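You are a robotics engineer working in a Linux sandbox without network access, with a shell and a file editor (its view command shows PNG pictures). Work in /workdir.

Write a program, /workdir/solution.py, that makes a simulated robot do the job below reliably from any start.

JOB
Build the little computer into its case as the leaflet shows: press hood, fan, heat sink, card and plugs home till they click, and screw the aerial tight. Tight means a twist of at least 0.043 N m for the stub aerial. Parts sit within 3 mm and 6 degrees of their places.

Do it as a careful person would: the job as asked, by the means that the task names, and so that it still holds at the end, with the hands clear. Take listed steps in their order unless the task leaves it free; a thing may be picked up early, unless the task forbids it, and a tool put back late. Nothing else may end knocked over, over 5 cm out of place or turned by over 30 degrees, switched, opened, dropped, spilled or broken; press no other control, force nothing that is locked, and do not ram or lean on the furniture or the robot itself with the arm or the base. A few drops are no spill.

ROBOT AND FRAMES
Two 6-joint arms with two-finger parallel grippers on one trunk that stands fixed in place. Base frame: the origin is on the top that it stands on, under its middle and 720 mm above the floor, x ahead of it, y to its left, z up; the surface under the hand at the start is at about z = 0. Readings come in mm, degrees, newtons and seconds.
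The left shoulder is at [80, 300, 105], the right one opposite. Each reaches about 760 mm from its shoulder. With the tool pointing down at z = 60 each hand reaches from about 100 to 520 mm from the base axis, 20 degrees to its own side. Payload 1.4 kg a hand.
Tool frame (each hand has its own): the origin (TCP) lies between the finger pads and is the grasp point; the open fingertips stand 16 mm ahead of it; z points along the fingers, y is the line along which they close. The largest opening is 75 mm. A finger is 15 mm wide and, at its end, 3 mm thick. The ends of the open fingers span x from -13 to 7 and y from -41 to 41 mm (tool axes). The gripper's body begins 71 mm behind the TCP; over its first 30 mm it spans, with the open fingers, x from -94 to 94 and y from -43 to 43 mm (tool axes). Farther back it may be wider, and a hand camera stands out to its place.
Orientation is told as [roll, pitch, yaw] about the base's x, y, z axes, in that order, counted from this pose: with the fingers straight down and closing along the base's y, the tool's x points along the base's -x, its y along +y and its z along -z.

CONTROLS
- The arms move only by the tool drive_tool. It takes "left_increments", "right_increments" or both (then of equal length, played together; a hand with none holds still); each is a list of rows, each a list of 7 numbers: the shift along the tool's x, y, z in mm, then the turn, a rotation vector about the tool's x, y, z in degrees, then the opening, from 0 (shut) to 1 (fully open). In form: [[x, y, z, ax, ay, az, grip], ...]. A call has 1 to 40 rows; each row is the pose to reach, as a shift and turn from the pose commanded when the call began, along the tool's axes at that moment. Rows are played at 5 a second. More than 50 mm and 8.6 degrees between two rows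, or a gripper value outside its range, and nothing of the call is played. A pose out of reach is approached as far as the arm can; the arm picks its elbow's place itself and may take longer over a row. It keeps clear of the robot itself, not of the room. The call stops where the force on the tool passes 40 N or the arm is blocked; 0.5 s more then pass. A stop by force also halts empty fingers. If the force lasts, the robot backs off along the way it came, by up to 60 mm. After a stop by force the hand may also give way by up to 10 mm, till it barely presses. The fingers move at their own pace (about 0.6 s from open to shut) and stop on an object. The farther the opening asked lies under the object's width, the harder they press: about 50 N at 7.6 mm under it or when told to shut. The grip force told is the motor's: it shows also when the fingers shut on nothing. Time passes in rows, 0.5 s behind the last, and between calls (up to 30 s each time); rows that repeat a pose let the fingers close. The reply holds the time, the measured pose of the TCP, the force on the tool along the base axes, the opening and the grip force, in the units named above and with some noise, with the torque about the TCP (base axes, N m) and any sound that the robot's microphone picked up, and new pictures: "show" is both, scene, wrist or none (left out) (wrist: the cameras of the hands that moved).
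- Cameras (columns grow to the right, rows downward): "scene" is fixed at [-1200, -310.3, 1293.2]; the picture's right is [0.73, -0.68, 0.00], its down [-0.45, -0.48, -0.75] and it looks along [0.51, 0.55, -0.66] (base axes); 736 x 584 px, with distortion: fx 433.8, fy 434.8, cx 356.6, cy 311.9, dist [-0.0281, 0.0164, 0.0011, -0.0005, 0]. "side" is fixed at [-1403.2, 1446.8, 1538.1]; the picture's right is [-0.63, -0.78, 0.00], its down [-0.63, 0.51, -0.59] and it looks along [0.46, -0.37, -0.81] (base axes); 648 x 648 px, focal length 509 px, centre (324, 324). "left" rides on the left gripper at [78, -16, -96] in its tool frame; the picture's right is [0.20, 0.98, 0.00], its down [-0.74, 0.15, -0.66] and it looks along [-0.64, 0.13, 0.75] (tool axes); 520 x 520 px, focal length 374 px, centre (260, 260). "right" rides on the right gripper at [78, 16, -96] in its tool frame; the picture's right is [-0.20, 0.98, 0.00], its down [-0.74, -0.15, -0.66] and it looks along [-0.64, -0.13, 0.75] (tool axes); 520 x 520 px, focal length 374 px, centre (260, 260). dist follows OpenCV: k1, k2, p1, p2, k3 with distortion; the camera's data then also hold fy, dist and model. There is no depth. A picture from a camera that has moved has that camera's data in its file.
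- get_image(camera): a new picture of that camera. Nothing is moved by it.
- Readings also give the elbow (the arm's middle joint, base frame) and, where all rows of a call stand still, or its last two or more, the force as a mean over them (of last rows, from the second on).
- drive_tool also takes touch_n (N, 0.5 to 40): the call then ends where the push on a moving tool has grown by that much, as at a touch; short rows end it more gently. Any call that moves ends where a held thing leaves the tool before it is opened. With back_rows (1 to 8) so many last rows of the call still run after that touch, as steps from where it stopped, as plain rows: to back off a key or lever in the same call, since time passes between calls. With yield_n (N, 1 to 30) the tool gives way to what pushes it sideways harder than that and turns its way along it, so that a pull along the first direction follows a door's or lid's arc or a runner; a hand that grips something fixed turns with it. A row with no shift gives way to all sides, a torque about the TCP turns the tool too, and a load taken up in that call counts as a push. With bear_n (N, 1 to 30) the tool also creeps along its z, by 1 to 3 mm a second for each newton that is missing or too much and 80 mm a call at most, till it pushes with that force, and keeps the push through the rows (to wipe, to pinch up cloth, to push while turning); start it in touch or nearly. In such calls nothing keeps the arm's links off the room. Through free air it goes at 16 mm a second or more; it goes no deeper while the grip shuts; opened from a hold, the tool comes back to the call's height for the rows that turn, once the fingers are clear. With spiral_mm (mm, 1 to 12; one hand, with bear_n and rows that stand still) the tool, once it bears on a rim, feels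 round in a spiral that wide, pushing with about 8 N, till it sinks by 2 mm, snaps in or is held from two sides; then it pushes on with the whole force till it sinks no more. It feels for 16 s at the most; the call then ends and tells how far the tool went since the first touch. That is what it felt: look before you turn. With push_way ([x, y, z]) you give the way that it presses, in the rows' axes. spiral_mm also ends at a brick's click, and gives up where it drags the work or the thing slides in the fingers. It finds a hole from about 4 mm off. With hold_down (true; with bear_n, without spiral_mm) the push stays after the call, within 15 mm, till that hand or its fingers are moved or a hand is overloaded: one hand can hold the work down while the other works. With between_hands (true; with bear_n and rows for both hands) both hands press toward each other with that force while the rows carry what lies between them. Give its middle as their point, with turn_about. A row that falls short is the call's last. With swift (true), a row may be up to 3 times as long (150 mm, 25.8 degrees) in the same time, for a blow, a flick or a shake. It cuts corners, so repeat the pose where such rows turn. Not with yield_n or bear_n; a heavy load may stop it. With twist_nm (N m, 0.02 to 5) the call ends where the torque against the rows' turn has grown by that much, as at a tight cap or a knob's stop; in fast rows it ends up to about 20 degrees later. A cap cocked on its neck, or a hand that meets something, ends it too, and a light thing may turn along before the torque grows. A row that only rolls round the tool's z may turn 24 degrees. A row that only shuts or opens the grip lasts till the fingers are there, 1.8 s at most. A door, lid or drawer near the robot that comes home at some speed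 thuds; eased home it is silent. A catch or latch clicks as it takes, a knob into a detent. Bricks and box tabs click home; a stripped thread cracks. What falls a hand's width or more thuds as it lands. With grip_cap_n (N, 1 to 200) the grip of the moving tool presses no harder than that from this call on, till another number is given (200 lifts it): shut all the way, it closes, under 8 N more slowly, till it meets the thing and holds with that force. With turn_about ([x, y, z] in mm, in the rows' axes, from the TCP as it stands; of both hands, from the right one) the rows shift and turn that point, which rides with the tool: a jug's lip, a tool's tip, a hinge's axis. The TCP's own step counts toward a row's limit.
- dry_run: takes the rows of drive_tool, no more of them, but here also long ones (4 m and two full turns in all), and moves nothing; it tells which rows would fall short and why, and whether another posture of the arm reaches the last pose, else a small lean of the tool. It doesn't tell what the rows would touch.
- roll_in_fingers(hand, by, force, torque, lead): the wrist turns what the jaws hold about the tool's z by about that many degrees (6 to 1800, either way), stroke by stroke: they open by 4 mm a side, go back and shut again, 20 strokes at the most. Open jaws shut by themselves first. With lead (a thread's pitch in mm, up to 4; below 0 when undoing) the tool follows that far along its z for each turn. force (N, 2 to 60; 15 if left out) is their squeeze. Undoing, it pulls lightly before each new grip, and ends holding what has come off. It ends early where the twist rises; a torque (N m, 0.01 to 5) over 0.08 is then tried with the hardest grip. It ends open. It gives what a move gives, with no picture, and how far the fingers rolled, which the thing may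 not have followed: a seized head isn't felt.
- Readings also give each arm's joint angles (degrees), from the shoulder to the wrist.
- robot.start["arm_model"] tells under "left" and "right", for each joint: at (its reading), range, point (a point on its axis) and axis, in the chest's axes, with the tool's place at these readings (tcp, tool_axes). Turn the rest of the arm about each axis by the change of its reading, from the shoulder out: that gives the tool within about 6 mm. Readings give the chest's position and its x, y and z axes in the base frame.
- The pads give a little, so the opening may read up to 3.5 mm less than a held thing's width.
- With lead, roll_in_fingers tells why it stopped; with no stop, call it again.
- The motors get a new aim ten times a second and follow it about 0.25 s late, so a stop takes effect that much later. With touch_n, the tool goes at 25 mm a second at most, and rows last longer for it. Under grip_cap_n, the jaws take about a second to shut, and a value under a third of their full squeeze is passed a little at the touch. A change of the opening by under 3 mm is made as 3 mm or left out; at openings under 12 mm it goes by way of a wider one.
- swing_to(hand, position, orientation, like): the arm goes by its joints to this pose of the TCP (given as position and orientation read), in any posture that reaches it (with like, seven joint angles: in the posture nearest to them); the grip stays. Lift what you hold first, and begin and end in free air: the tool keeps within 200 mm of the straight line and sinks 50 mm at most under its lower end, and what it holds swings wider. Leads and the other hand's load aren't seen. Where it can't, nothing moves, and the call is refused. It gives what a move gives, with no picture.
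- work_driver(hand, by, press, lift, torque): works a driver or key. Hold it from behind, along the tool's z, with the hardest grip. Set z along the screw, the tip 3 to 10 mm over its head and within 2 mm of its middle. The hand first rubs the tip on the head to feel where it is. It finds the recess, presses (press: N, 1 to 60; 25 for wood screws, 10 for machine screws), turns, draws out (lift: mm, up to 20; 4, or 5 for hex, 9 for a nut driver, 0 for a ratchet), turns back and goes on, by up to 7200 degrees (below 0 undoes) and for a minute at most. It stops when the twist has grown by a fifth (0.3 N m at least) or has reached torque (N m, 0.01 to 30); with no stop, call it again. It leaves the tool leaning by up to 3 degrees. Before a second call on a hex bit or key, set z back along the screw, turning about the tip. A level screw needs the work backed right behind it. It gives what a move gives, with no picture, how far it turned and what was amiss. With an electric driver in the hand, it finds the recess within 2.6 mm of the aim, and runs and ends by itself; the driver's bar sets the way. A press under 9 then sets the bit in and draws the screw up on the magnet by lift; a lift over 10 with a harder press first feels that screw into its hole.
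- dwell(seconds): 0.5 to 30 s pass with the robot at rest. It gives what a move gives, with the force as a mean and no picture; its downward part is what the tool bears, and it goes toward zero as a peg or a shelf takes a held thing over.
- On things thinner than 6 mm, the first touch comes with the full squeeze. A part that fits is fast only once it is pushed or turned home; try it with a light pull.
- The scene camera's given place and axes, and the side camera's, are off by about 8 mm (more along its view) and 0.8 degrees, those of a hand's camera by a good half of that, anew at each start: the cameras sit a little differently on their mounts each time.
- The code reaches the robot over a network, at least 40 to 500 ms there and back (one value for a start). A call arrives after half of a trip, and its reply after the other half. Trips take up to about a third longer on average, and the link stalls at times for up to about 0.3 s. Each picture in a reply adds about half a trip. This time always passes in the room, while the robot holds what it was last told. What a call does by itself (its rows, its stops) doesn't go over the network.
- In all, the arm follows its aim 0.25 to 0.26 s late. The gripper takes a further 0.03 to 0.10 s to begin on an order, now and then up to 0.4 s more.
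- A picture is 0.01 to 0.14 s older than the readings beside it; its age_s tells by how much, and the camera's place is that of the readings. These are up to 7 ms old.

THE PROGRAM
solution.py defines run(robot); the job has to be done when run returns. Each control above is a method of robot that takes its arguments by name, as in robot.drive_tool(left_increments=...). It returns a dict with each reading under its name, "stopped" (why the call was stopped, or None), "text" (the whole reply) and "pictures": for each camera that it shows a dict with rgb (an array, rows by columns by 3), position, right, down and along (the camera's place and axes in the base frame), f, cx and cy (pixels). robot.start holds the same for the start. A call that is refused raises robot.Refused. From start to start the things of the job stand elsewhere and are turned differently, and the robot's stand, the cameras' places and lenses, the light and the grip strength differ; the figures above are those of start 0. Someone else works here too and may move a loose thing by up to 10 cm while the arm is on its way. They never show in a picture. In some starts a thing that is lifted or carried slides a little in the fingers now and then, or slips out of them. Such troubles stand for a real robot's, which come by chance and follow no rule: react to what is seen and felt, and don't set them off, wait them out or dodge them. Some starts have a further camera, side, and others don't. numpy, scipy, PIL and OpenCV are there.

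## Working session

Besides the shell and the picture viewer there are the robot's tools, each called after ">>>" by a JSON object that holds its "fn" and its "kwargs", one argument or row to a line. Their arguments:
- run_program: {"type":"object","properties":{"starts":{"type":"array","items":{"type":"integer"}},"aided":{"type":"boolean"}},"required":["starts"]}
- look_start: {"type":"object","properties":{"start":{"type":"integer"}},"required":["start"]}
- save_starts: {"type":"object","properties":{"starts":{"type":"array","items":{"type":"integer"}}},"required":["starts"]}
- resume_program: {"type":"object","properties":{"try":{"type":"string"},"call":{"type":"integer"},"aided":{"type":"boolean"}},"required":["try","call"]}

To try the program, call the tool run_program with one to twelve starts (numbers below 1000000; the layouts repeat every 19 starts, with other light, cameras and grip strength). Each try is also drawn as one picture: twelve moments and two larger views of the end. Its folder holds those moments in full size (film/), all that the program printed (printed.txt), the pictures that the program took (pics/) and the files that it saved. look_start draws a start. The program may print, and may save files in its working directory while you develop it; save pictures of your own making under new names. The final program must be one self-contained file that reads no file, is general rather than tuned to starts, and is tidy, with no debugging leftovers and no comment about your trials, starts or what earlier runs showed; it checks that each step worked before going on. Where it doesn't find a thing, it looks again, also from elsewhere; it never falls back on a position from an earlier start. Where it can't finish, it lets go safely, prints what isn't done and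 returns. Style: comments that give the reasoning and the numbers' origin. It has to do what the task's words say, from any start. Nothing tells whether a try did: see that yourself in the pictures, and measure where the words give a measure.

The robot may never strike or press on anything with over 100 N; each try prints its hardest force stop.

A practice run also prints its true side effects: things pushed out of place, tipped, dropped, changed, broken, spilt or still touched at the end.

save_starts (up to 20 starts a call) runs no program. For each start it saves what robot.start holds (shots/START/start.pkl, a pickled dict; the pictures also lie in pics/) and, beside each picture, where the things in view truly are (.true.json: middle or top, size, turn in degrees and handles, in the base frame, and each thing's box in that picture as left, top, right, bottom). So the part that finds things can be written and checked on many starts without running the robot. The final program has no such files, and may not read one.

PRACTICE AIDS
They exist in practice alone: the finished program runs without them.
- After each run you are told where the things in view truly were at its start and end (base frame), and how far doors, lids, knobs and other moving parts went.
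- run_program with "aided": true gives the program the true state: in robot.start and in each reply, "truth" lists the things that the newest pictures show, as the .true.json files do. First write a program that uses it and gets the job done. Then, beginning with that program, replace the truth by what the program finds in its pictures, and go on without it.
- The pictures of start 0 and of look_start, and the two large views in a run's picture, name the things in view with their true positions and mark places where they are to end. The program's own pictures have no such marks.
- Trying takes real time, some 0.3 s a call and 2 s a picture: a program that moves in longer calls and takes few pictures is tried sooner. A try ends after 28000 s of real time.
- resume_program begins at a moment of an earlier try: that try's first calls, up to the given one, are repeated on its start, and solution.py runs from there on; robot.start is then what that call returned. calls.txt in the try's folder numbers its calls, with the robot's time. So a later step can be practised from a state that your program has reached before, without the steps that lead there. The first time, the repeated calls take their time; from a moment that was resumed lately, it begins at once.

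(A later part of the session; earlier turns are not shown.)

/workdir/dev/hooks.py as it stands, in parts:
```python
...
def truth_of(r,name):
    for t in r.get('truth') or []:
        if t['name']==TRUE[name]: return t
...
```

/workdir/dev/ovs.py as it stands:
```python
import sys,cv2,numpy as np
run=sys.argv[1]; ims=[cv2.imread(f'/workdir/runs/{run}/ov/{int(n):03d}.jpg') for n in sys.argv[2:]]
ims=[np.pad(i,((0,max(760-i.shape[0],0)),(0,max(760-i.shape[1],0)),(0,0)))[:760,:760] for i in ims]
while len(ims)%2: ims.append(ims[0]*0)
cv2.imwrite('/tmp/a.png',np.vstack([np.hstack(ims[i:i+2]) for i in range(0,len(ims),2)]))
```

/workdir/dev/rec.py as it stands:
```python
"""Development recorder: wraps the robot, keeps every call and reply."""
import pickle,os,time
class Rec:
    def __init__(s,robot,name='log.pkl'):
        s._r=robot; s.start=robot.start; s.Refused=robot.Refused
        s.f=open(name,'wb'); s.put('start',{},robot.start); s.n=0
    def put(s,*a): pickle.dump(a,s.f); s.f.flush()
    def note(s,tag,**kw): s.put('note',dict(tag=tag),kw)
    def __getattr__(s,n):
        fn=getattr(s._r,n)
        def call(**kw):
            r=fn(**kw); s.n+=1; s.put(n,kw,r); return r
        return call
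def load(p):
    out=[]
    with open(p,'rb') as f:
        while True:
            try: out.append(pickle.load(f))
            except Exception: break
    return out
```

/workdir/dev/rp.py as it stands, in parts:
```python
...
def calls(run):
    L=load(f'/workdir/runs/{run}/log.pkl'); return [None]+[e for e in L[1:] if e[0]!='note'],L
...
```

```bash
cd /workdir; grep -v '^   sight' runs/028_start220/verbose.txt | awk '/PLAN receiver/,0' | cut -c1-200 | head -70
```

```text
PLAN receiver left 18 35 board -16.6
   see 418 holder 0.66 px 1258 innov [-2.06  2.79 -2.28  0.07  0.19  0.09] own [-0.13  0.23 -0.05 -0.   -0.04 -0.05] 0.28s 
   see 418 receiver 0.74 px 322 innov [ 0.29  1.   -0.16  1.34  0.15  1.29] own [0.3  0.38 0.13 1.   0.16 1.16] 0.06s 
  hover [ -6.25   4.48 -19.22   1.25   1.9    2.1 ] [ 0.34 -0.28  1.07 -1.    0.06 -0.47]
   see 421 holder 0.61 px 1405 innov [ 0.91 -1.35 -0.89 -0.12  0.   -0.34] own [-0.03  0.01 -0.01 -0.   -0.01 -0.02] 0.22s 
   see 421 receiver 0.72 px 362 innov [ 0.01 -0.14  0.39  0.76  0.17 -0.15] own [-0.03  0.11  0.11  0.48  0.1  -0.09] 0.05s 
  hover [-4.75  2.89  0.35 -0.06  0.39 -0.7 ] [-0.44 -0.44  0.29 -0.13 -0.21 -0.08]
   see 424 holder 0.64 px 1445 innov [-0.03  0.07  0.01 -0.02  0.25  0.06] own [ 0.07  0.03  0.01 -0.01  0.02  0.02] 0.22s 
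   see 424 receiver 0.70 px 360 innov [-0.04 -0.09  0.26  0.57  0.03 -0.14] own [-0.03  0.04  0.07  0.29  0.02 -0.08] 0.06s 
  hover [-0.53  0.33  0.96 -0.13  0.12 -0.07] [-0.04  0.01  0.12 -0.15  0.21 -0.06]
   see 426 holder 0.67 px 1469 innov [-0.45  0.45  0.36  0.03  0.27  0.22] own [ 0.07  0.02  0.01 -0.    0.02  0.03] 0.28s 
   see 426 receiver 0.74 px 369 innov [ 0.07 -0.29  0.36  0.36 -0.03 -0.07] own [ 0.01 -0.01  0.09  0.17  0.   -0.03] 0.06s 
  down [-3.61 -0.13 -2.62  0.15  0.14 -0.35] [-0.01 -0.1  -0.66  0.5   0.09  0.08] [-0.3, -0.8, 2.3]
   see 428 holder 0.67 px 1469 innov [-0.33  0.35  0.05 -0.06  0.23  0.26] own [ 0.06  0.01  0.01 -0.01  0.01  0.02] 0.25s 
   see 428 receiver 0.74 px 369 innov [-0.07  0.03  0.19  0.28  0.1   0.01] own [-0.02 -0.    0.06  0.12  0.03  0.02] 0.06s 
  down [-3.74 -0.33 -2.22  0.16  0.28 -0.4 ] [-0.06  0.09 -0.92  0.66  0.01  0.05] [-0.1, -1.0, 1.3]
   see 430 holder 0.68 px 1454 innov [ 0.54 -0.75 -0.3  -0.02  0.1   0.01] own [ 0.02  0.01 -0.    0.    0.01  0.01] 0.24s 
   see 430 receiver 0.75 px 369 innov [ 0.13 -0.36  0.24  0.36 -0.01 -0.13] own [ 0.01  0.    0.03  0.12  0.   -0.06] 0.06s 
  down [-1.88  0.24 -1.42 -0.09 -0.23 -0.08] [ 0.11 -0.04 -0.27  0.17  0.29  0.04] [1.3, -3.1, 2.0]
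   see 431 receiver 0.75 px 293 innov [-0.07  0.55  0.12  1.08 -0.43  0.7 ] own [-0.12  0.56  0.05  0.74 -0.35  0.69] 0.08s 
   see 433 receiver 0.59 px 347 innov [ 0.27 -0.04 -0.03  0.01 -0.42  1.02] own [0. 0. 0. 0. 0. 0.] 0.11s 
  lifted 17.1 [ 0.23 -0.37 -2.05  0.52 -0.45  0.62] [-0.13  0.35  1.11 -0.66  0.06 -0.11]
STATE 433 rece_picked t 518.7 cpu 65.7
   see 436 base 0.65 px 165 innov [-2.33  0.49  0.05 -0.07  0.24  0.13] own [-0.2   0.01  0.01 -0.    0.01  0.02] 0.19s 
   see 436 board 0.55 px 341 innov [ 0.43  0.01 -0.3   0.17  0.03 -0.36] own [ 0.02  0.01 -0.03  0.01 -0.   -0.01] 0.03s 
   see 436 hood 0.72 px 1689 innov [ 0.2  -0.07  0.55  0.15 -0.53 -0.05] own [ 0.    0.01  0.03  0.02 -0.02 -0.  ] 0.05s 
   see 436 receiver 0.62 px 354 innov [ 0.52 -0.2   0.24  0.61 -0.61 -0.11] own [0. 0. 0. 0. 0. 0.] 0.07s 
  offset receiver [ 1.06 -1.67 54.94  1.15 -0.43  0.43] [True, True, True] True [ 0.09 -0.36  0.19  0.36  0.24 -0.05] [-1.2, -1.1, 2.6] 522.9
  miss [-2.73 -3.98  2.06 -2.36  3.72  0.5 ]
   see 439 base 0.70 px 298 innov [ 1.74 -0.76 -0.22  0.    0.06 -0.11] own [ 0.17  0.04 -0.   -0.01 -0.    0.02] 0.21s 
   see 439 board 0.62 px 1141 innov [ 0.52 -0.87  0.54  0.11 -0.19 -0.59] own [ 0.01  0.   -0.02  0.   -0.01 -0.02] 0.04s 
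   see 439 hood 0.67 px 1872 innov [ 0.32 -0.39  0.74  0.26 -0.26 -0.11] own [ 0.01  0.01  0.03  0.02 -0.01 -0.  ] 0.05s 
   see 439 receiver 0.65 px 369 innov [ 0.56 -1.94  0.47 -0.52 -0.49 -0.2 ] own [0. 0. 0. 0. 0. 0.] 0.06s 
  offset receiver [-1.34  0.91 27.97 -0.34  0.32  0.29] [True, True, True] True [-0.13  0.17 -0.36  0.46 -0.21 -0.09] [0.2, 0.8, 1.0] 525.3
  miss [-3.19 -0.34  0.8  -1.71  1.89  0.33]
   see 442 base 0.74 px 279 innov [-0.38  0.45 -0.38  0.19  0.18  0.23] own [ 0.02  0.01 -0.    0.01  0.    0.02] 0.23s 
   see 442 board 0.62 px 1153 innov [ 0.38 -0.55  0.18  0.07 -0.18 -0.46] own [ 0.01  0.   -0.02  0.   -0.01 -0.02] 0.05s 
   see 442 hood 0.69 px 1728 innov [ 0.26 -0.26  0.46  0.22 -0.26 -0.05] own [ 0.01  0.01  0.01  0.01 -0.01 -0.  ] 0.06s 
   see 442 receiver 0.54 px 347 innov [ 0.39  0.35  0.09  0.79 -0.57  0.22] own [0. 0. 0. 0. 0. 0.] 0.07s 
  offset receiver [ 1.36  1.33 28.62  0.19  0.1   0.07] [True, True, True] True [-0.02  0.07 -0.13 -0.07  0.28 -0.06] [0.9, 0.5, 2.0] 527.8
  miss [-0.55  0.05  0.83 -1.22  1.73  0.11]
   see 445 base 0.74 px 514 innov [-0.21 -0.12 -0.21  0.05  0.23  0.15] own [ 0.05  0.02  0.   -0.    0.    0.02] 0.21s 
   see 445 board 0.60 px 1350 innov [ 0.5  -0.9   0.5   0.05 -0.21 -0.46] own [ 0.01  0.   -0.02  0.   -0.01 -0.02] 0.05s 
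   see 445 hood 0.67 px 1820 innov [ 0.35 -0.63  0.68  0.04 -0.24 -0.08] own [ 0.01  0.    0.02  0.   -0.01 -0.  ] 0.05s 
   see 445 receiver 0.55 px 328 innov [-0.2   0.84 -0.06  0.86 -0.1   0.56] own [0. 0. 0. 0. 0. 0.] 0.07s 
  offset receiver [ 3.7   1.19 17.38  0.53 -0.86  0.01] [True, True, True] True [ 0.01 -0.16 -0.16 -0.09 -0.15  0.08] [-0.1, 0.7, 2.7] 530.3
  miss [ 2.95  0.68  0.29  0.02 -0.27  0.03]
   see 448 base 0.75 px 570 innov [ 0.15  0.25 -0.14 -0.12 -0.33 -0.24] own [-0.07 -0.01 -0.    0.   -0.   -0.03] 0.23s 
   see 448 board 0.63 px 1311 innov [-0.1  -0.3  -0.13  0.06 -0.05 -0.33] own [-0.01 -0.   -0.02  0.   -0.   -0.01] 0.04s 
   see 448 hood 0.68 px 1835 innov [-0.04  0.06  0.08  0.21 -0.12 -0.09] own [-0.    0.    0.01  0.01 -0.01 -0.  ] 0.05s 
   see 448 receiver 0.60 px 334 innov [-0.04 -0.18  0.16  0.43 -0.14  0.16] own [0. 0. 0. 0. 0. 0.] 0.07s 
  offset receiver [ 0.93  0.   14.53  0.54 -0.38 -0.09] [True, True, True] True [ 0.11 -0.17  0.48 -0.49  0.03 -0.12] [0.4, 0.5, 2.4] 532.7
  miss [ 0.5  -0.29  0.16  0.26 -0.05 -0.09]
   see 450 base 0.78 px 637 innov [ 0.38  0.3  -0.5  -0.12 -0.32 -0.19] own [-0.01  0.02 -0.01 -0.   -0.01 -0.15] 0.07s 
   see 450 board 0.59 px 1319 innov [-0.06 -0.29 -0.16  0.1   0.04 -0.2 ] own [-0.   -0.   -0.02  0.    0.   -0.01] 0.04s 
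   see 450 hood 0.67 px 1840 innov [-0.02  0.04  0.01  0.19 -0.05  0.05] own [-0.    0.    0.    0.01 -0.    0.  ] 0.06s 
   see 450 receiver 0.66 px 314 innov [ 0.11 -0.99  0.31  0.03 -0.23  0.02] own [0. 0. 0. 0. 0. 0.] 0.07s 
  offset receiver [ 0.54  0.49 11.61  0.87  0.24  0.09] [True, True, True] True [ 0.11 -0.17  0.48 -0.49  0.03 -0.12] [-0.7, 2.8, 4.6] 535.1
  DIPPED receiver [0. 0.] [ 0.5  0.5 11.6  0.9  0.2  0.1]
RETRY receiver
   see 452 base 0.76 px 407 innov [-1.28  1.53  1.19  0.3   0.36  0.41] own [-0.04  0.08  0.01  0.    0.01  0.09] 0.07s 
   see 452 board 0.59 px 1285 innov [ 0.46 -0.95  0.68  0.03 -0.2  -0.41] own [ 0.01  0.   -0.    0.   -0.01 -0.01] 0.05s 
   see 452 hood 0.68 px 1930 innov [ 0.31 -0.53  0.64  0.12 -0.17 -0.03] own [ 0.01  0.    0.01  0.01 -0.01 -0.  ] 0.06s 
   see 452 receiver 0.64 px 361 innov [ 0.33 -1.59  0.42 -0.3  -0.22 -0.23] own [0. 0. 0. 0. 0. 0.] 0.08s 
  offset receiver [-0.67 -1.38 23.06  0.38  0.61 -0.02] [True, True, True] True [-0.09  0.15  0.46 -0.22  0.12 -0.11] [0.1, 1.2, -3.4] 537.2
  miss [-2.04 -2.32  0.57 -0.6   1.74 -0.  ]
   see 455 base 0.66 px 336 innov [ 0.15 -0.82 -1.83 -0.19  0.34  0.28] own [ 0.11  0.03 -0.01 -0.    0.    0.04] 0.21s 
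   see 455 board 0.62 px 1210 innov [ 0.5  -0.51  0.07 -0.03 -0.11 -0.31] own [ 0.01  0.   -0.02 -0.   -0.01 -0.01] 0.05s 
   see 455 hood 0.67 px 1754 innov [ 0.25 -0.17  0.27  0.11 -0.07  0.06] own [ 0.01  0.    0.    0.   -0.    0.  ] 0.06s 
   see 455 receiver 0.57 px 341 innov [ 0.12  0.31  0.06  0.67 -0.28  0.05] own [0. 0. 0. 0. 0. 0.] 0.08s 
```

```bash
cd /workdir; grep -v '^   sight' runs/028_start221/verbose.txt | awk '/PLAN stick/,0' | cut -c1-200 | head -100; cat dev/rp.py
```

```text
PLAN stick right 8.5 0 board -8.7
   see 792 holder 0.71 px 810 innov [-2.57  1.21 -1.08 -0.5   0.31  0.54] own [ 0.01  0.11 -0.01 -0.06 -0.01 -0.  ] 0.19s 
   see 792 stick 0.32 px 260 innov [-0.53  1.25  0.37 -3.27 -0.07  0.29] own [0. 0. 0. 0. 0. 0.] 0.07s FAIL
  hover [  3.3    1.73 -20.26   0.49   0.17   1.41] [ 0.34  0.08  0.5  -0.23 -0.47  0.33]
   see 795 holder 0.73 px 861 innov [-0.3   0.74 -0.58 -0.15 -0.09  0.  ] own [ 0.01  0.05 -0.01 -0.01 -0.02 -0.01] 0.19s 
   see 795 stick 0.22 px 291 innov [-0.3   0.7   0.23 -1.44 -0.28 -0.58] own [0. 0. 0. 0. 0. 0.] 0.07s FAIL
  hover [-0.9  -1.45  0.12  0.05  0.19 -0.21] [-0.02  0.52 -0.44  0.03  0.22 -0.21]
   see 797 holder 0.72 px 891 innov [-0.66 -0.2  -0.91 -0.35  0.08  0.06] own [ 0.01  0.03 -0.01 -0.02 -0.   -0.  ] 0.20s 
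   see 797 stick 0.20 px 272 innov [-0.33  0.77  0.12 -0.75  0.42  0.64] own [0. 0. 0. 0. 0. 0.] 0.07s FAIL
  down [  1.54  -4.28 -13.04   1.67   0.21  -0.17] [-0.04 -1.07 -1.81  1.91  1.08 -0.02] [0.7, 1.8, 13.4]
   see 799 holder 0.71 px 852 innov [ 0.09  0.09  0.03 -0.16  0.   -0.1 ] own [ 0.01  0.01  0.   -0.01 -0.   -0.  ] 0.18s 
   see 799 stick 0.30 px 239 innov [-0.54  0.08  0.02  1.    0.26 -0.02] own [0. 0. 0. 0. 0. 0.] 0.06s FAIL
  hover [ 3.01 -3.51 -5.59  1.96 -0.01 -0.15] [-0.13 -0.71  0.54 -0.21  0.08 -0.03]
   see 802 holder 0.71 px 866 innov [ 0.23  0.67  0.05 -0.13 -0.14  0.01] own [ 0.01  0.03 -0.   -0.01 -0.01 -0.  ] 0.19s 
   see 802 stick 0.21 px 290 innov [-0.29  0.65  0.18 -1.33 -0.54 -0.83] own [0. 0. 0. 0. 0. 0.] 0.07s FAIL
  hover [-0.25  0.41 -0.54 -0.19 -0.07  0.3 ] [-0.09  0.1  -0.25  0.23 -0.09  0.21]
   see 804 holder 0.72 px 898 innov [-0.07 -0.16 -0.59 -0.54  0.08 -0.04] own [ 0.01  0.04 -0.   -0.02 -0.   -0.01] 0.21s 
   see 804 stick 0.20 px 302 innov [-0.42  0.55  0.18 -1.67  0.4   0.44] own [0. 0. 0. 0. 0. 0.] 0.08s FAIL
  down [  2.14  -2.15 -13.74   0.95   0.02   0.4 ] [-0.24 -1.13 -1.97  2.53  0.8  -0.12] [1.0, 1.4, 14.3]
Trouble with the stick: the fingers do not get round the stick.
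SWAY 0.7
PLAN stick right 18 0 board -8.6
   see 822 holder 0.80 px 1196 innov [-0.66  2.37 -1.08  0.34  0.49  0.39] own [-0.02  0.1  -0.01  0.01  0.02  0.02] 0.07s 
   see 822 stick 0.26 px 268 innov [ 0.76  0.44  0.47 -2.42  0.32  0.2 ] own [0. 0. 0. 0. 0. 0.] 0.06s FAIL
  hover [ -2.2   -1.35 -21.94  -0.17  -0.33  -0.5 ] [ 0.09  0.44 -0.52  0.44 -0.55 -0.27]
   see 825 holder 0.76 px 1278 innov [ 0.48  0.87 -0.94  0.25  0.09  0.2 ] own [ 0.01  0.05 -0.01  0.01  0.    0.01] 0.07s 
   see 825 stick 0.34 px 294 innov [-0.26 -1.68  0.16 -0.26  1.1   0.62] own [0. 0. 0. 0. 0. 0.] 0.06s FAIL
  hover [ 1.    0.03 -1.55  0.43  0.09  0.17] [ 0.27  0.02 -0.31  0.6   0.39  0.36]
   see 827 holder 0.70 px 1355 innov [ 0.63  1.12 -0.84  0.12  0.12  0.09] own [ 0.02  0.05 -0.01  0.01  0.    0.  ] 0.21s 
   WIDE stick 0.92
   see 827 stick 0.53 px 339 innov [-0.97 -2.05  3.73  5.3   1.66  0.79] own [-0.66 -1.21  2.32  5.2   1.58  0.81] 0.07s 
  down [-5.67  0.23  1.79  1.67  4.96  0.56] [-0.16 -0.42  0.24 -0.01 -0.01 -0.1 ] [-0.4, 0.1, 2.9]
   see 829 holder 0.69 px 1307 innov [-0.46  1.14 -0.65  0.14  0.15  0.19] own [ 0.    0.04 -0.01  0.   -0.    0.01] 0.24s 
   WIDE stick 0.93
   see 829 stick 0.82 px 308 innov [ 0.62  2.01 -2.03  6.42 -2.07 -0.57] own [ 0.42  1.32 -1.13  6.16 -1.98 -0.55] 0.07s 
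  down [-4.67 -4.03 -2.59 -2.22  6.06 -0.35] [-0.36 -0.73  0.38  0.01 -0.22 -0.18] [3.2, 1.4, 1.0]
   see 831 holder 0.76 px 1248 innov [ 1.13  1.21 -0.39  0.12  0.08 -0.08] own [ 0.    0.04 -0.   -0.    0.01  0.  ] 0.08s 
   see 831 stick 0.76 px 263 innov [ 0.2   0.5  -0.21  0.1   0.09 -0.22] own [ 0.2   0.58 -0.74  0.06  0.04 -0.16] 0.02s 
  hover [-4.27 -4.51 -4.45 -2.5   6.1  -0.43] [-0.39 -0.34  0.59 -0.47 -0.12 -0.19]
   see 834 holder 0.70 px 1322 innov [-0.42  0.77 -1.12  0.07 -0.07  0.28] own [-0.    0.03 -0.01  0.01 -0.01  0.  ] 0.25s 
   see 834 stick 0.81 px 298 innov [-0.12 -0.1   0.05  0.34  0.04 -0.05] own [-0.03  0.01 -0.05  0.13  0.02 -0.03] 0.02s 
  hover [ 0.68 -0.76  0.72 -0.01  0.38 -0.09] [-0.03  0.06  0.27 -0.11 -0.29 -0.19]
   see 836 holder 0.62 px 1324 innov [ 1.55  1.59 -0.09  0.14 -0.   -0.18] own [ 0.03  0.07 -0.01  0.   -0.    0.01] 0.23s 
   see 836 stick 0.83 px 340 innov [-0.04  0.09 -0.    0.13  0.31  0.01] own [-0.02 -0.    0.05  0.04  0.09  0.01] 0.02s 
  down [ 0.07 -0.15 -0.15  0.04  0.15  0.15] [ 0.   -0.11 -0.01  0.15  0.07  0.38] [-0.5, 0.9, 2.3]
   see 837 stick 0.79 px 265 innov [-0.01  0.2  -0.38 -0.03 -0.11 -0.12] own [-0.09 -0.02 -0.05 -0.06 -0.05 -0.09] 0.07s 
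   see 839 stick 0.80 px 292 innov [ 0.14  0.42 -0.35  0.24 -0.11  0.08] own [0. 0. 0. 0. 0. 0.] 0.06s 
  lifted 17.0 [-0.07  0.1   0.23  0.09 -0.11  0.06] [ 0.03 -0.24  0.37 -0.34 -0.09  0.  ]
STATE 839 stic_picked t 752.4 cpu 94.0
   WIDE base 0.19
   see 842 base 0.77 px 327 innov [ 1.5   0.57 -1.98  0.29 -0.07  0.25] own [ 1.43  0.04 -0.04  0.01  0.01  0.24] 0.21s 
   see 842 board 0.59 px 494 innov [ 0.41 -2.47  0.3   0.42  0.03 -0.12] own [ 0.02 -0.05  0.08 -0.01  0.    0.  ] 0.04s 
   see 842 hood 0.40 px 1682 innov [ 0.36 -0.5   1.75 -0.49 -0.35 -0.28] own [0. 0. 0. 0. 0. 0.] 0.05s FAIL
   see 842 stick 0.84 px 292 innov [ 0.1   0.43 -0.41  0.17 -0.09 -0.03] own [0. 0. 0. 0. 0. 0.] 0.02s 
  offset stick [ 8.    0.16 49.7   4.08 -1.8  -0.81] [True, True, False] True [ 0.26 -0.37  0.51 -0.24  0.03  0.06] [-1.7, -4.4, -1.0] 757.2
  miss [ 7.19 -5.33 -1.07 -2.04 -0.29 -0.86]
   see 845 base 0.60 px 498 innov [ 0.2   2.16 -0.04  0.38 -0.2  -0.3 ] own [-0.19  0.26  0.01  0.02 -0.01 -0.11] 0.23s 
   see 845 board 0.57 px 569 innov [-0.   -1.24  0.18 -0.22  0.07  0.13] own [ 0.01 -0.03  0.04 -0.01  0.    0.01] 0.04s 
   see 845 hood 0.37 px 1782 innov [ 0.08 -0.96  1.38 -0.18 -0.17 -0.22] own [0. 0. 0. 0. 0. 0.] 0.06s FAIL
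   see 845 stick 0.82 px 290 innov [ 0.11  0.49 -0.64  0.03 -0.   -0.22] own [0. 0. 0. 0. 0. 0.] 0.03s 
  offset stick [ 1.99  0.62 30.31  0.9  -0.82  0.19] [True, True, False] True [-0.16 -0.3  -0.06 -0.08  0.58 -0.09] [1.1, -0.8, 2.4] 759.7
  miss [ 1.52 -2.65 -0.65 -2.18 -0.1   0.16]
   see 848 base 0.67 px 412 innov [ 0.18  1.29  0.12  0.28 -0.02 -0.1 ] own [-0.14 -0.03  0.01  0.01 -0.   -0.04] 0.23s 
   see 848 board 0.60 px 519 innov [-0.02 -1.22  0.16 -0.19  0.11  0.2 ] own [ 0.01 -0.03  0.04 -0.    0.    0.01] 0.04s 
   see 848 hood 0.38 px 1791 innov [ 0.07 -0.98  1.45 -0.21 -0.19 -0.15] own [0. 0. 0. 0. 0. 0.] 0.06s FAIL
   see 848 stick 0.79 px 279 innov [ 0.15  0.56 -0.62  0.12 -0.04 -0.02] own [0. 0. 0. 0. 0. 0.] 0.02s 
  offset stick [-0.57 -0.46 26.94  0.53 -0.06 -0.17] [True, True, False] True [-0.17  0.05  0.2  -0.14 -0.04  0.08] [1.5, 0.0, 1.2] 762.2
  miss [-0.99 -3.25 -0.57 -2.03  0.54 -0.21]
   see 851 base 0.59 px 351 innov [ 0.14  1.44  0.03  0.11 -0.13 -0.01] own [-0.13  0.37  0.    0.01 -0.   -0.01] 0.20s 
   see 851 board 0.65 px 502 innov [-0.68 -1.4  -0.07 -0.13 -0.01  0.12] own [ 0.   -0.02  0.03 -0.    0.    0.01] 0.04s 
   see 851 hood 0.36 px 1839 innov [ 0.26 -0.96  1.25 -0.11 -0.25 -0.18] own [0. 0. 0. 0. 0. 0.] 0.05s FAIL
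   see 851 stick 0.78 px 246 innov [ 0.12  0.54 -0.63  0.09 -0.    0.07] own [0. 0. 0. 0. 0. 0.] 0.03s 
  offset stick [-1.49  1.51 15.32  0.57 -0.1   0.02] [True, True, False] True [-0.01  0.42 -0.52  0.32 -0.06 -0.03] [0.4, -2.5, 1.5] 764.7
  miss [-1.61  0.69 -0.17 -0.12  0.06  0.01]
   see 854 base 0.67 px 336 innov [-0.06  0.59  0.75 -0.02 -0.12 -0.02] own [-0.18  0.07  0.01  0.   -0.   -0.  ] 0.19s 
   see 854 board 0.61 px 516 innov [-0.13 -1.61  0.09 -0.13  0.18  0.14] own [ 0.01 -0.03  0.04 -0.    0.01  0.01] 0.03s 
   see 854 hood 0.35 px 1845 innov [ 0.01 -0.76  1.48 -0.11 -0.16  0.05] own [0. 0. 0. 0. 0. 0.] 0.05s FAIL
   see 854 stick 0.76 px 210 innov [ 0.16  0.47 -0.64  0.03 -0.04  0.12] own [0. 0. 0. 0. 0. 0.] 0.02s 
  offset stick [-0.51  0.59 14.15  0.84  0.1  -0.16] [True, True, False] True [-0.04 -0.23  0.59 -0.56 -0.22  0.14] [1.1, -0.1, 1.5] 767.2
  miss [-0.61 -0.01 -0.12  0.33  0.21 -0.17]
   see 856 base 0.62 px 366 innov [-0.06  1.13 -0.07  0.08 -0.12  0.01] own [-0.25  0.52  0.    0.   -0.01  0.01] 0.19s 
   see 856 board 0.61 px 499 innov [-0.29 -1.62  0.06 -0.1   0.12  0.16] own [ 0.01 -0.03  0.04 -0.    0.01  0.01] 0.03s 
   see 856 hood 0.36 px 1839 innov [-0.02 -0.93  0.96 -0.15 -0.24 -0.02] own [0. 0. 0. 0. 0. 0.] 0.04s FAIL
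   see 856 stick 0.77 px 201 innov [ 0.14  0.46 -0.61  0.03 -0.04  0.1 ] own [0. 0. 0. 0. 0. 0.] 0.02s 
  offset stick [-0.44  0.61 12.74  0.68  0.03 -0.08] [True, True, False] True [-0.04 -0.23  0.59 -0.56 -0.22  0.14] [-0.8, -3.9, 4.3] 769.5
  DIPPED stick [0. 0.] [-0.4  0.6 12.7  0.7  0.  -0.1]
RETRY stick
   see 858 base 0.63 px 416 innov [-0.31  2.11  0.37  0.67  0.13 -0.5 ] own [-0.15 -0.21  0.01  0.03  0.   -0.19] 0.19s 
   see 858 board 0.58 px 590 innov [-0.17 -0.57  0.13 -0.27  0.1   0.44] own [-0.   -0.01  0.02 -0.01  0.    0.01] 0.04s 
   see 858 hood 0.37 px 1816 innov [ 0.13 -0.84  1.93 -0.3  -0.44  0.03] own [0. 0. 0. 0. 0. 0.] 0.05s FAIL
   see 858 stick 0.81 px 290 innov [ 0.12  0.54 -0.67  0.05  0.01  0.01] own [0. 0. 0. 0. 0. 0.] 0.02s 
  offset stick [-0.34  1.01 27.72  0.84  0.21  0.06] [True, True, False] True [-0.16  0.23  0.06 -0.02 -0.1  -0.06] [-2.0, -3.7, -1.9] 771.4
  miss [-0.78 -1.88 -0.62 -1.83  0.83  0.01]
   see 861 base 0.69 px 303 innov [ 0.48  0.2  -0.17  0.24  0.1  -0.16] own [ 0.21 -0.12 -0.    0.01  0.   -0.05] 0.20s 
   see 861 board 0.62 px 497 innov [-0.54 -1.21 -0.11 -0.15  0.07  0.37] own [-0.   -0.02  0.02 -0.    0.01  0.01] 0.04s 
   see 861 hood 0.36 px 1829 innov [ 0.18 -0.62  1.55 -0.01 -0.37  0.1 ] own [0. 0. 0. 0. 0. 0.] 0.05s FAIL
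   see 861 stick 0.77 px 239 innov [ 0.15  0.53 -0.68  0.04 -0.03  0.09] own [0. 0. 0. 0. 0. 0.] 0.02s 
  offset stick [-1.69  0.51 15.74  0.65  0.05  0.04] [True, True, False] True [ 0.03  0.13 -0.19  0.07 -0.19 -0.02] [0.5, 1.8, 0.9] 773.9
  miss [-1.83 -0.39 -0.18 -0.11  0.22  0.03]
   see 864 base 0.67 px 372 innov [-0.04  1.07  0.06  0.4   0.1  -0.16] own [-0.01 -0.15  0.    0.01  0.   -0.05] 0.21s 
import sys,pickle,os; sys.path.insert(0,'/workdir/dev')
from viz import *; from rec import load
import main
def calls(run):
    L=load(f'/workdir/runs/{run}/log.pkl'); return [None]+[e for e in L[1:] if e[0]!='note'],L
def state(run,fn):
    job=Job.__new__(Job); job.__dict__.update(pickle.load(open(f'/workdir/runs/{run}/{fn}','rb'))); return job
def feed(job,side,rep):
    job.arms[side].read(rep); return job.picture(side)
```

```bash
cd /workdir; python dev/ovs.py 028_start221 792 829 851; python dev/ovs.py 028_start220 426 433 448 && cp /tmp/a.png /tmp/b.png; python dev/ovs.py 028_start221 792 829 851; cat > dev/_t.py <<'EOF'
from rp import *
import hooks
C,L=calls('028_start221')
last=None
for i,c in enumerate(C):
    if c and c[2].get('truth'):
        t=hooks.truth_of(c[2],'stick')
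        if t:
            s=str({k:t[k] for k in t if k not in('name','box','boxes','handles','in_picture')})
            if s!=last: print(i,s[:200])
            last=s
EOF
cd dev; python _t.py | head -30
```

```text
1 {'centre': [256.0, -155.0, 41.0], 'size': [18.0, 8.0, 57.0], 'yaw': -95.0, 'tilt': 0, 'foot_top_z': [12.0, 69.0]}
467 {'centre': [258.0, -155.0, 40.0], 'size': [18.0, 8.0, 57.0], 'yaw': -94.0, 'tilt': 5, 'foot_top_z': [11.0, 69.0]}
469 {'centre': [258.0, -155.0, 41.0], 'size': [18.0, 8.0, 57.0], 'yaw': -94.0, 'tilt': 5, 'foot_top_z': [12.0, 70.0]}
470 {'centre': [261.0, -154.0, 40.0], 'size': [18.0, 8.0, 57.0], 'yaw': -95.0, 'tilt': 12, 'foot_top_z': [11.0, 69.0]}
797 {'centre': [263.0, -155.0, 40.0], 'size': [18.0, 8.0, 57.0], 'yaw': -95.0, 'tilt': 17, 'foot_top_z': [11.0, 68.0]}
798 {'centre': [264.0, -155.0, 40.0], 'size': [18.0, 8.0, 57.0], 'yaw': -95.0, 'tilt': 17, 'foot_top_z': [11.0, 68.0]}
799 {'centre': [261.0, -155.0, 40.0], 'size': [18.0, 8.0, 57.0], 'yaw': -95.0, 'tilt': 12, 'foot_top_z': [12.0, 69.0]}
804 {'centre': [263.0, -155.0, 40.0], 'size': [18.0, 8.0, 57.0], 'yaw': -95.0, 'tilt': 17, 'foot_top_z': [11.0, 68.0]}
806 {'centre': [252.0, -154.0, 40.0], 'size': [18.0, 8.0, 57.0], 'yaw': -95.0, 'tilt': 12, 'foot_top_z': [12.0, 69.0]}
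837 {'centre': [252.0, -154.0, 40.0], 'size': [18.0, 8.0, 57.0], 'yaw': -95.0, 'tilt': 12, 'foot_top_z': [11.0, 69.0]}
839 {'centre': [252.0, -154.0, 64.0], 'size': [18.0, 8.0, 57.0], 'yaw': -95.0, 'tilt': 12, 'foot_top_z': [35.0, 93.0]}
842 {'centre': [170.0, 53.0, 96.0], 'size': [18.0, 8.0, 57.0], 'yaw': -3.0, 'tilt': 3, 'foot_top_z': [67.0, 125.0]}
845 {'centre': [164.0, 54.0, 77.0], 'size': [18.0, 8.0, 57.0], 'yaw': -2.0, 'tilt': 1, 'foot_top_z': [49.0, 106.0]}
846 {'centre': [165.0, 55.0, 77.0], 'size': [18.0, 8.0, 57.0], 'yaw': -2.0, 'tilt': 1, 'foot_top_z': [48.0, 105.0]}
848 {'centre': [162.0, 54.0, 74.0], 'size': [18.0, 8.0, 57.0], 'yaw': -3.0, 'tilt': 2, 'foot_top_z': [45.0, 102.0]}
849 {'centre': [162.0, 53.0, 74.0], 'size': [18.0, 8.0, 57.0], 'yaw': -3.0, 'tilt': 2, 'foot_top_z': [45.0, 102.0]}
851 {'centre': [161.0, 55.0, 62.0], 'size': [18.0, 8.0, 57.0], 'yaw': -2.0, 'tilt': 2, 'foot_top_z': [33.0, 91.0]}
852 {'centre': [161.0, 55.0, 60.0], 'size': [18.0, 8.0, 57.0], 'yaw': -3.0, 'tilt': 2, 'foot_top_z': [31.0, 89.0]}
854 {'centre': [162.0, 54.0, 61.0], 'size': [18.0, 8.0, 57.0], 'yaw': -3.0, 'tilt': 1, 'foot_top_z': [32.0, 90.0]}
856 {'centre': [162.0, 54.0, 60.0], 'size': [18.0, 8.0, 57.0], 'yaw': -3.0, 'tilt': 1, 'foot_top_z': [31.0, 89.0]}
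858 {'centre': [162.0, 55.0, 74.0], 'size': [18.0, 8.0, 57.0], 'yaw': -3.0, 'tilt': 1, 'foot_top_z': [45.0, 103.0]}
859 {'centre': [162.0, 55.0, 74.0], 'size': [18.0, 8.0, 57.0], 'yaw': -3.0, 'tilt': 2, 'foot_top_z': [45.0, 103.0]}
861 {'centre': [161.0, 55.0, 62.0], 'size': [18.0, 8.0, 57.0], 'yaw': -3.0, 'tilt': 2, 'foot_top_z': [34.0, 91.0]}
864 {'centre': [162.0, 55.0, 63.0], 'size': [18.0, 8.0, 57.0], 'yaw': -3.0, 'tilt': 2, 'foot_top_z': [34.0, 91.0]}
866 {'centre': [162.0, 55.0, 60.0], 'size': [18.0, 8.0, 57.0], 'yaw': -3.0, 'tilt': 2, 'foot_top_z': [31.0, 89.0]}
868 {'centre': [163.0, 55.0, 75.0], 'size': [18.0, 8.0, 57.0], 'yaw': -3.0, 'tilt': 2, 'foot_top_z': [46.0, 103.0]}
869 {'centre': [163.0, 56.0, 75.0], 'size': [18.0, 8.0, 57.0], 'yaw': -3.0, 'tilt': 2, 'foot_top_z': [46.0, 103.0]}
871 {'centre': [162.0, 54.0, 77.0], 'size': [18.0, 8.0, 57.0], 'yaw': -3.0, 'tilt': 2, 'foot_top_z': [49.0, 106.0]}
874 {'centre': [163.0, 54.0, 63.0], 'size': [18.0, 8.0, 57.0], 'yaw': -3.0, 'tilt': 2, 'foot_top_z': [35.0, 92.0]}
875 {'centre': [163.0, 54.0, 62.0], 'size': [18.0, 8.0, 57.0], 'yaw': -3.0, 'tilt': 2, 'foot_top_z': [33.0, 91.0]}
```

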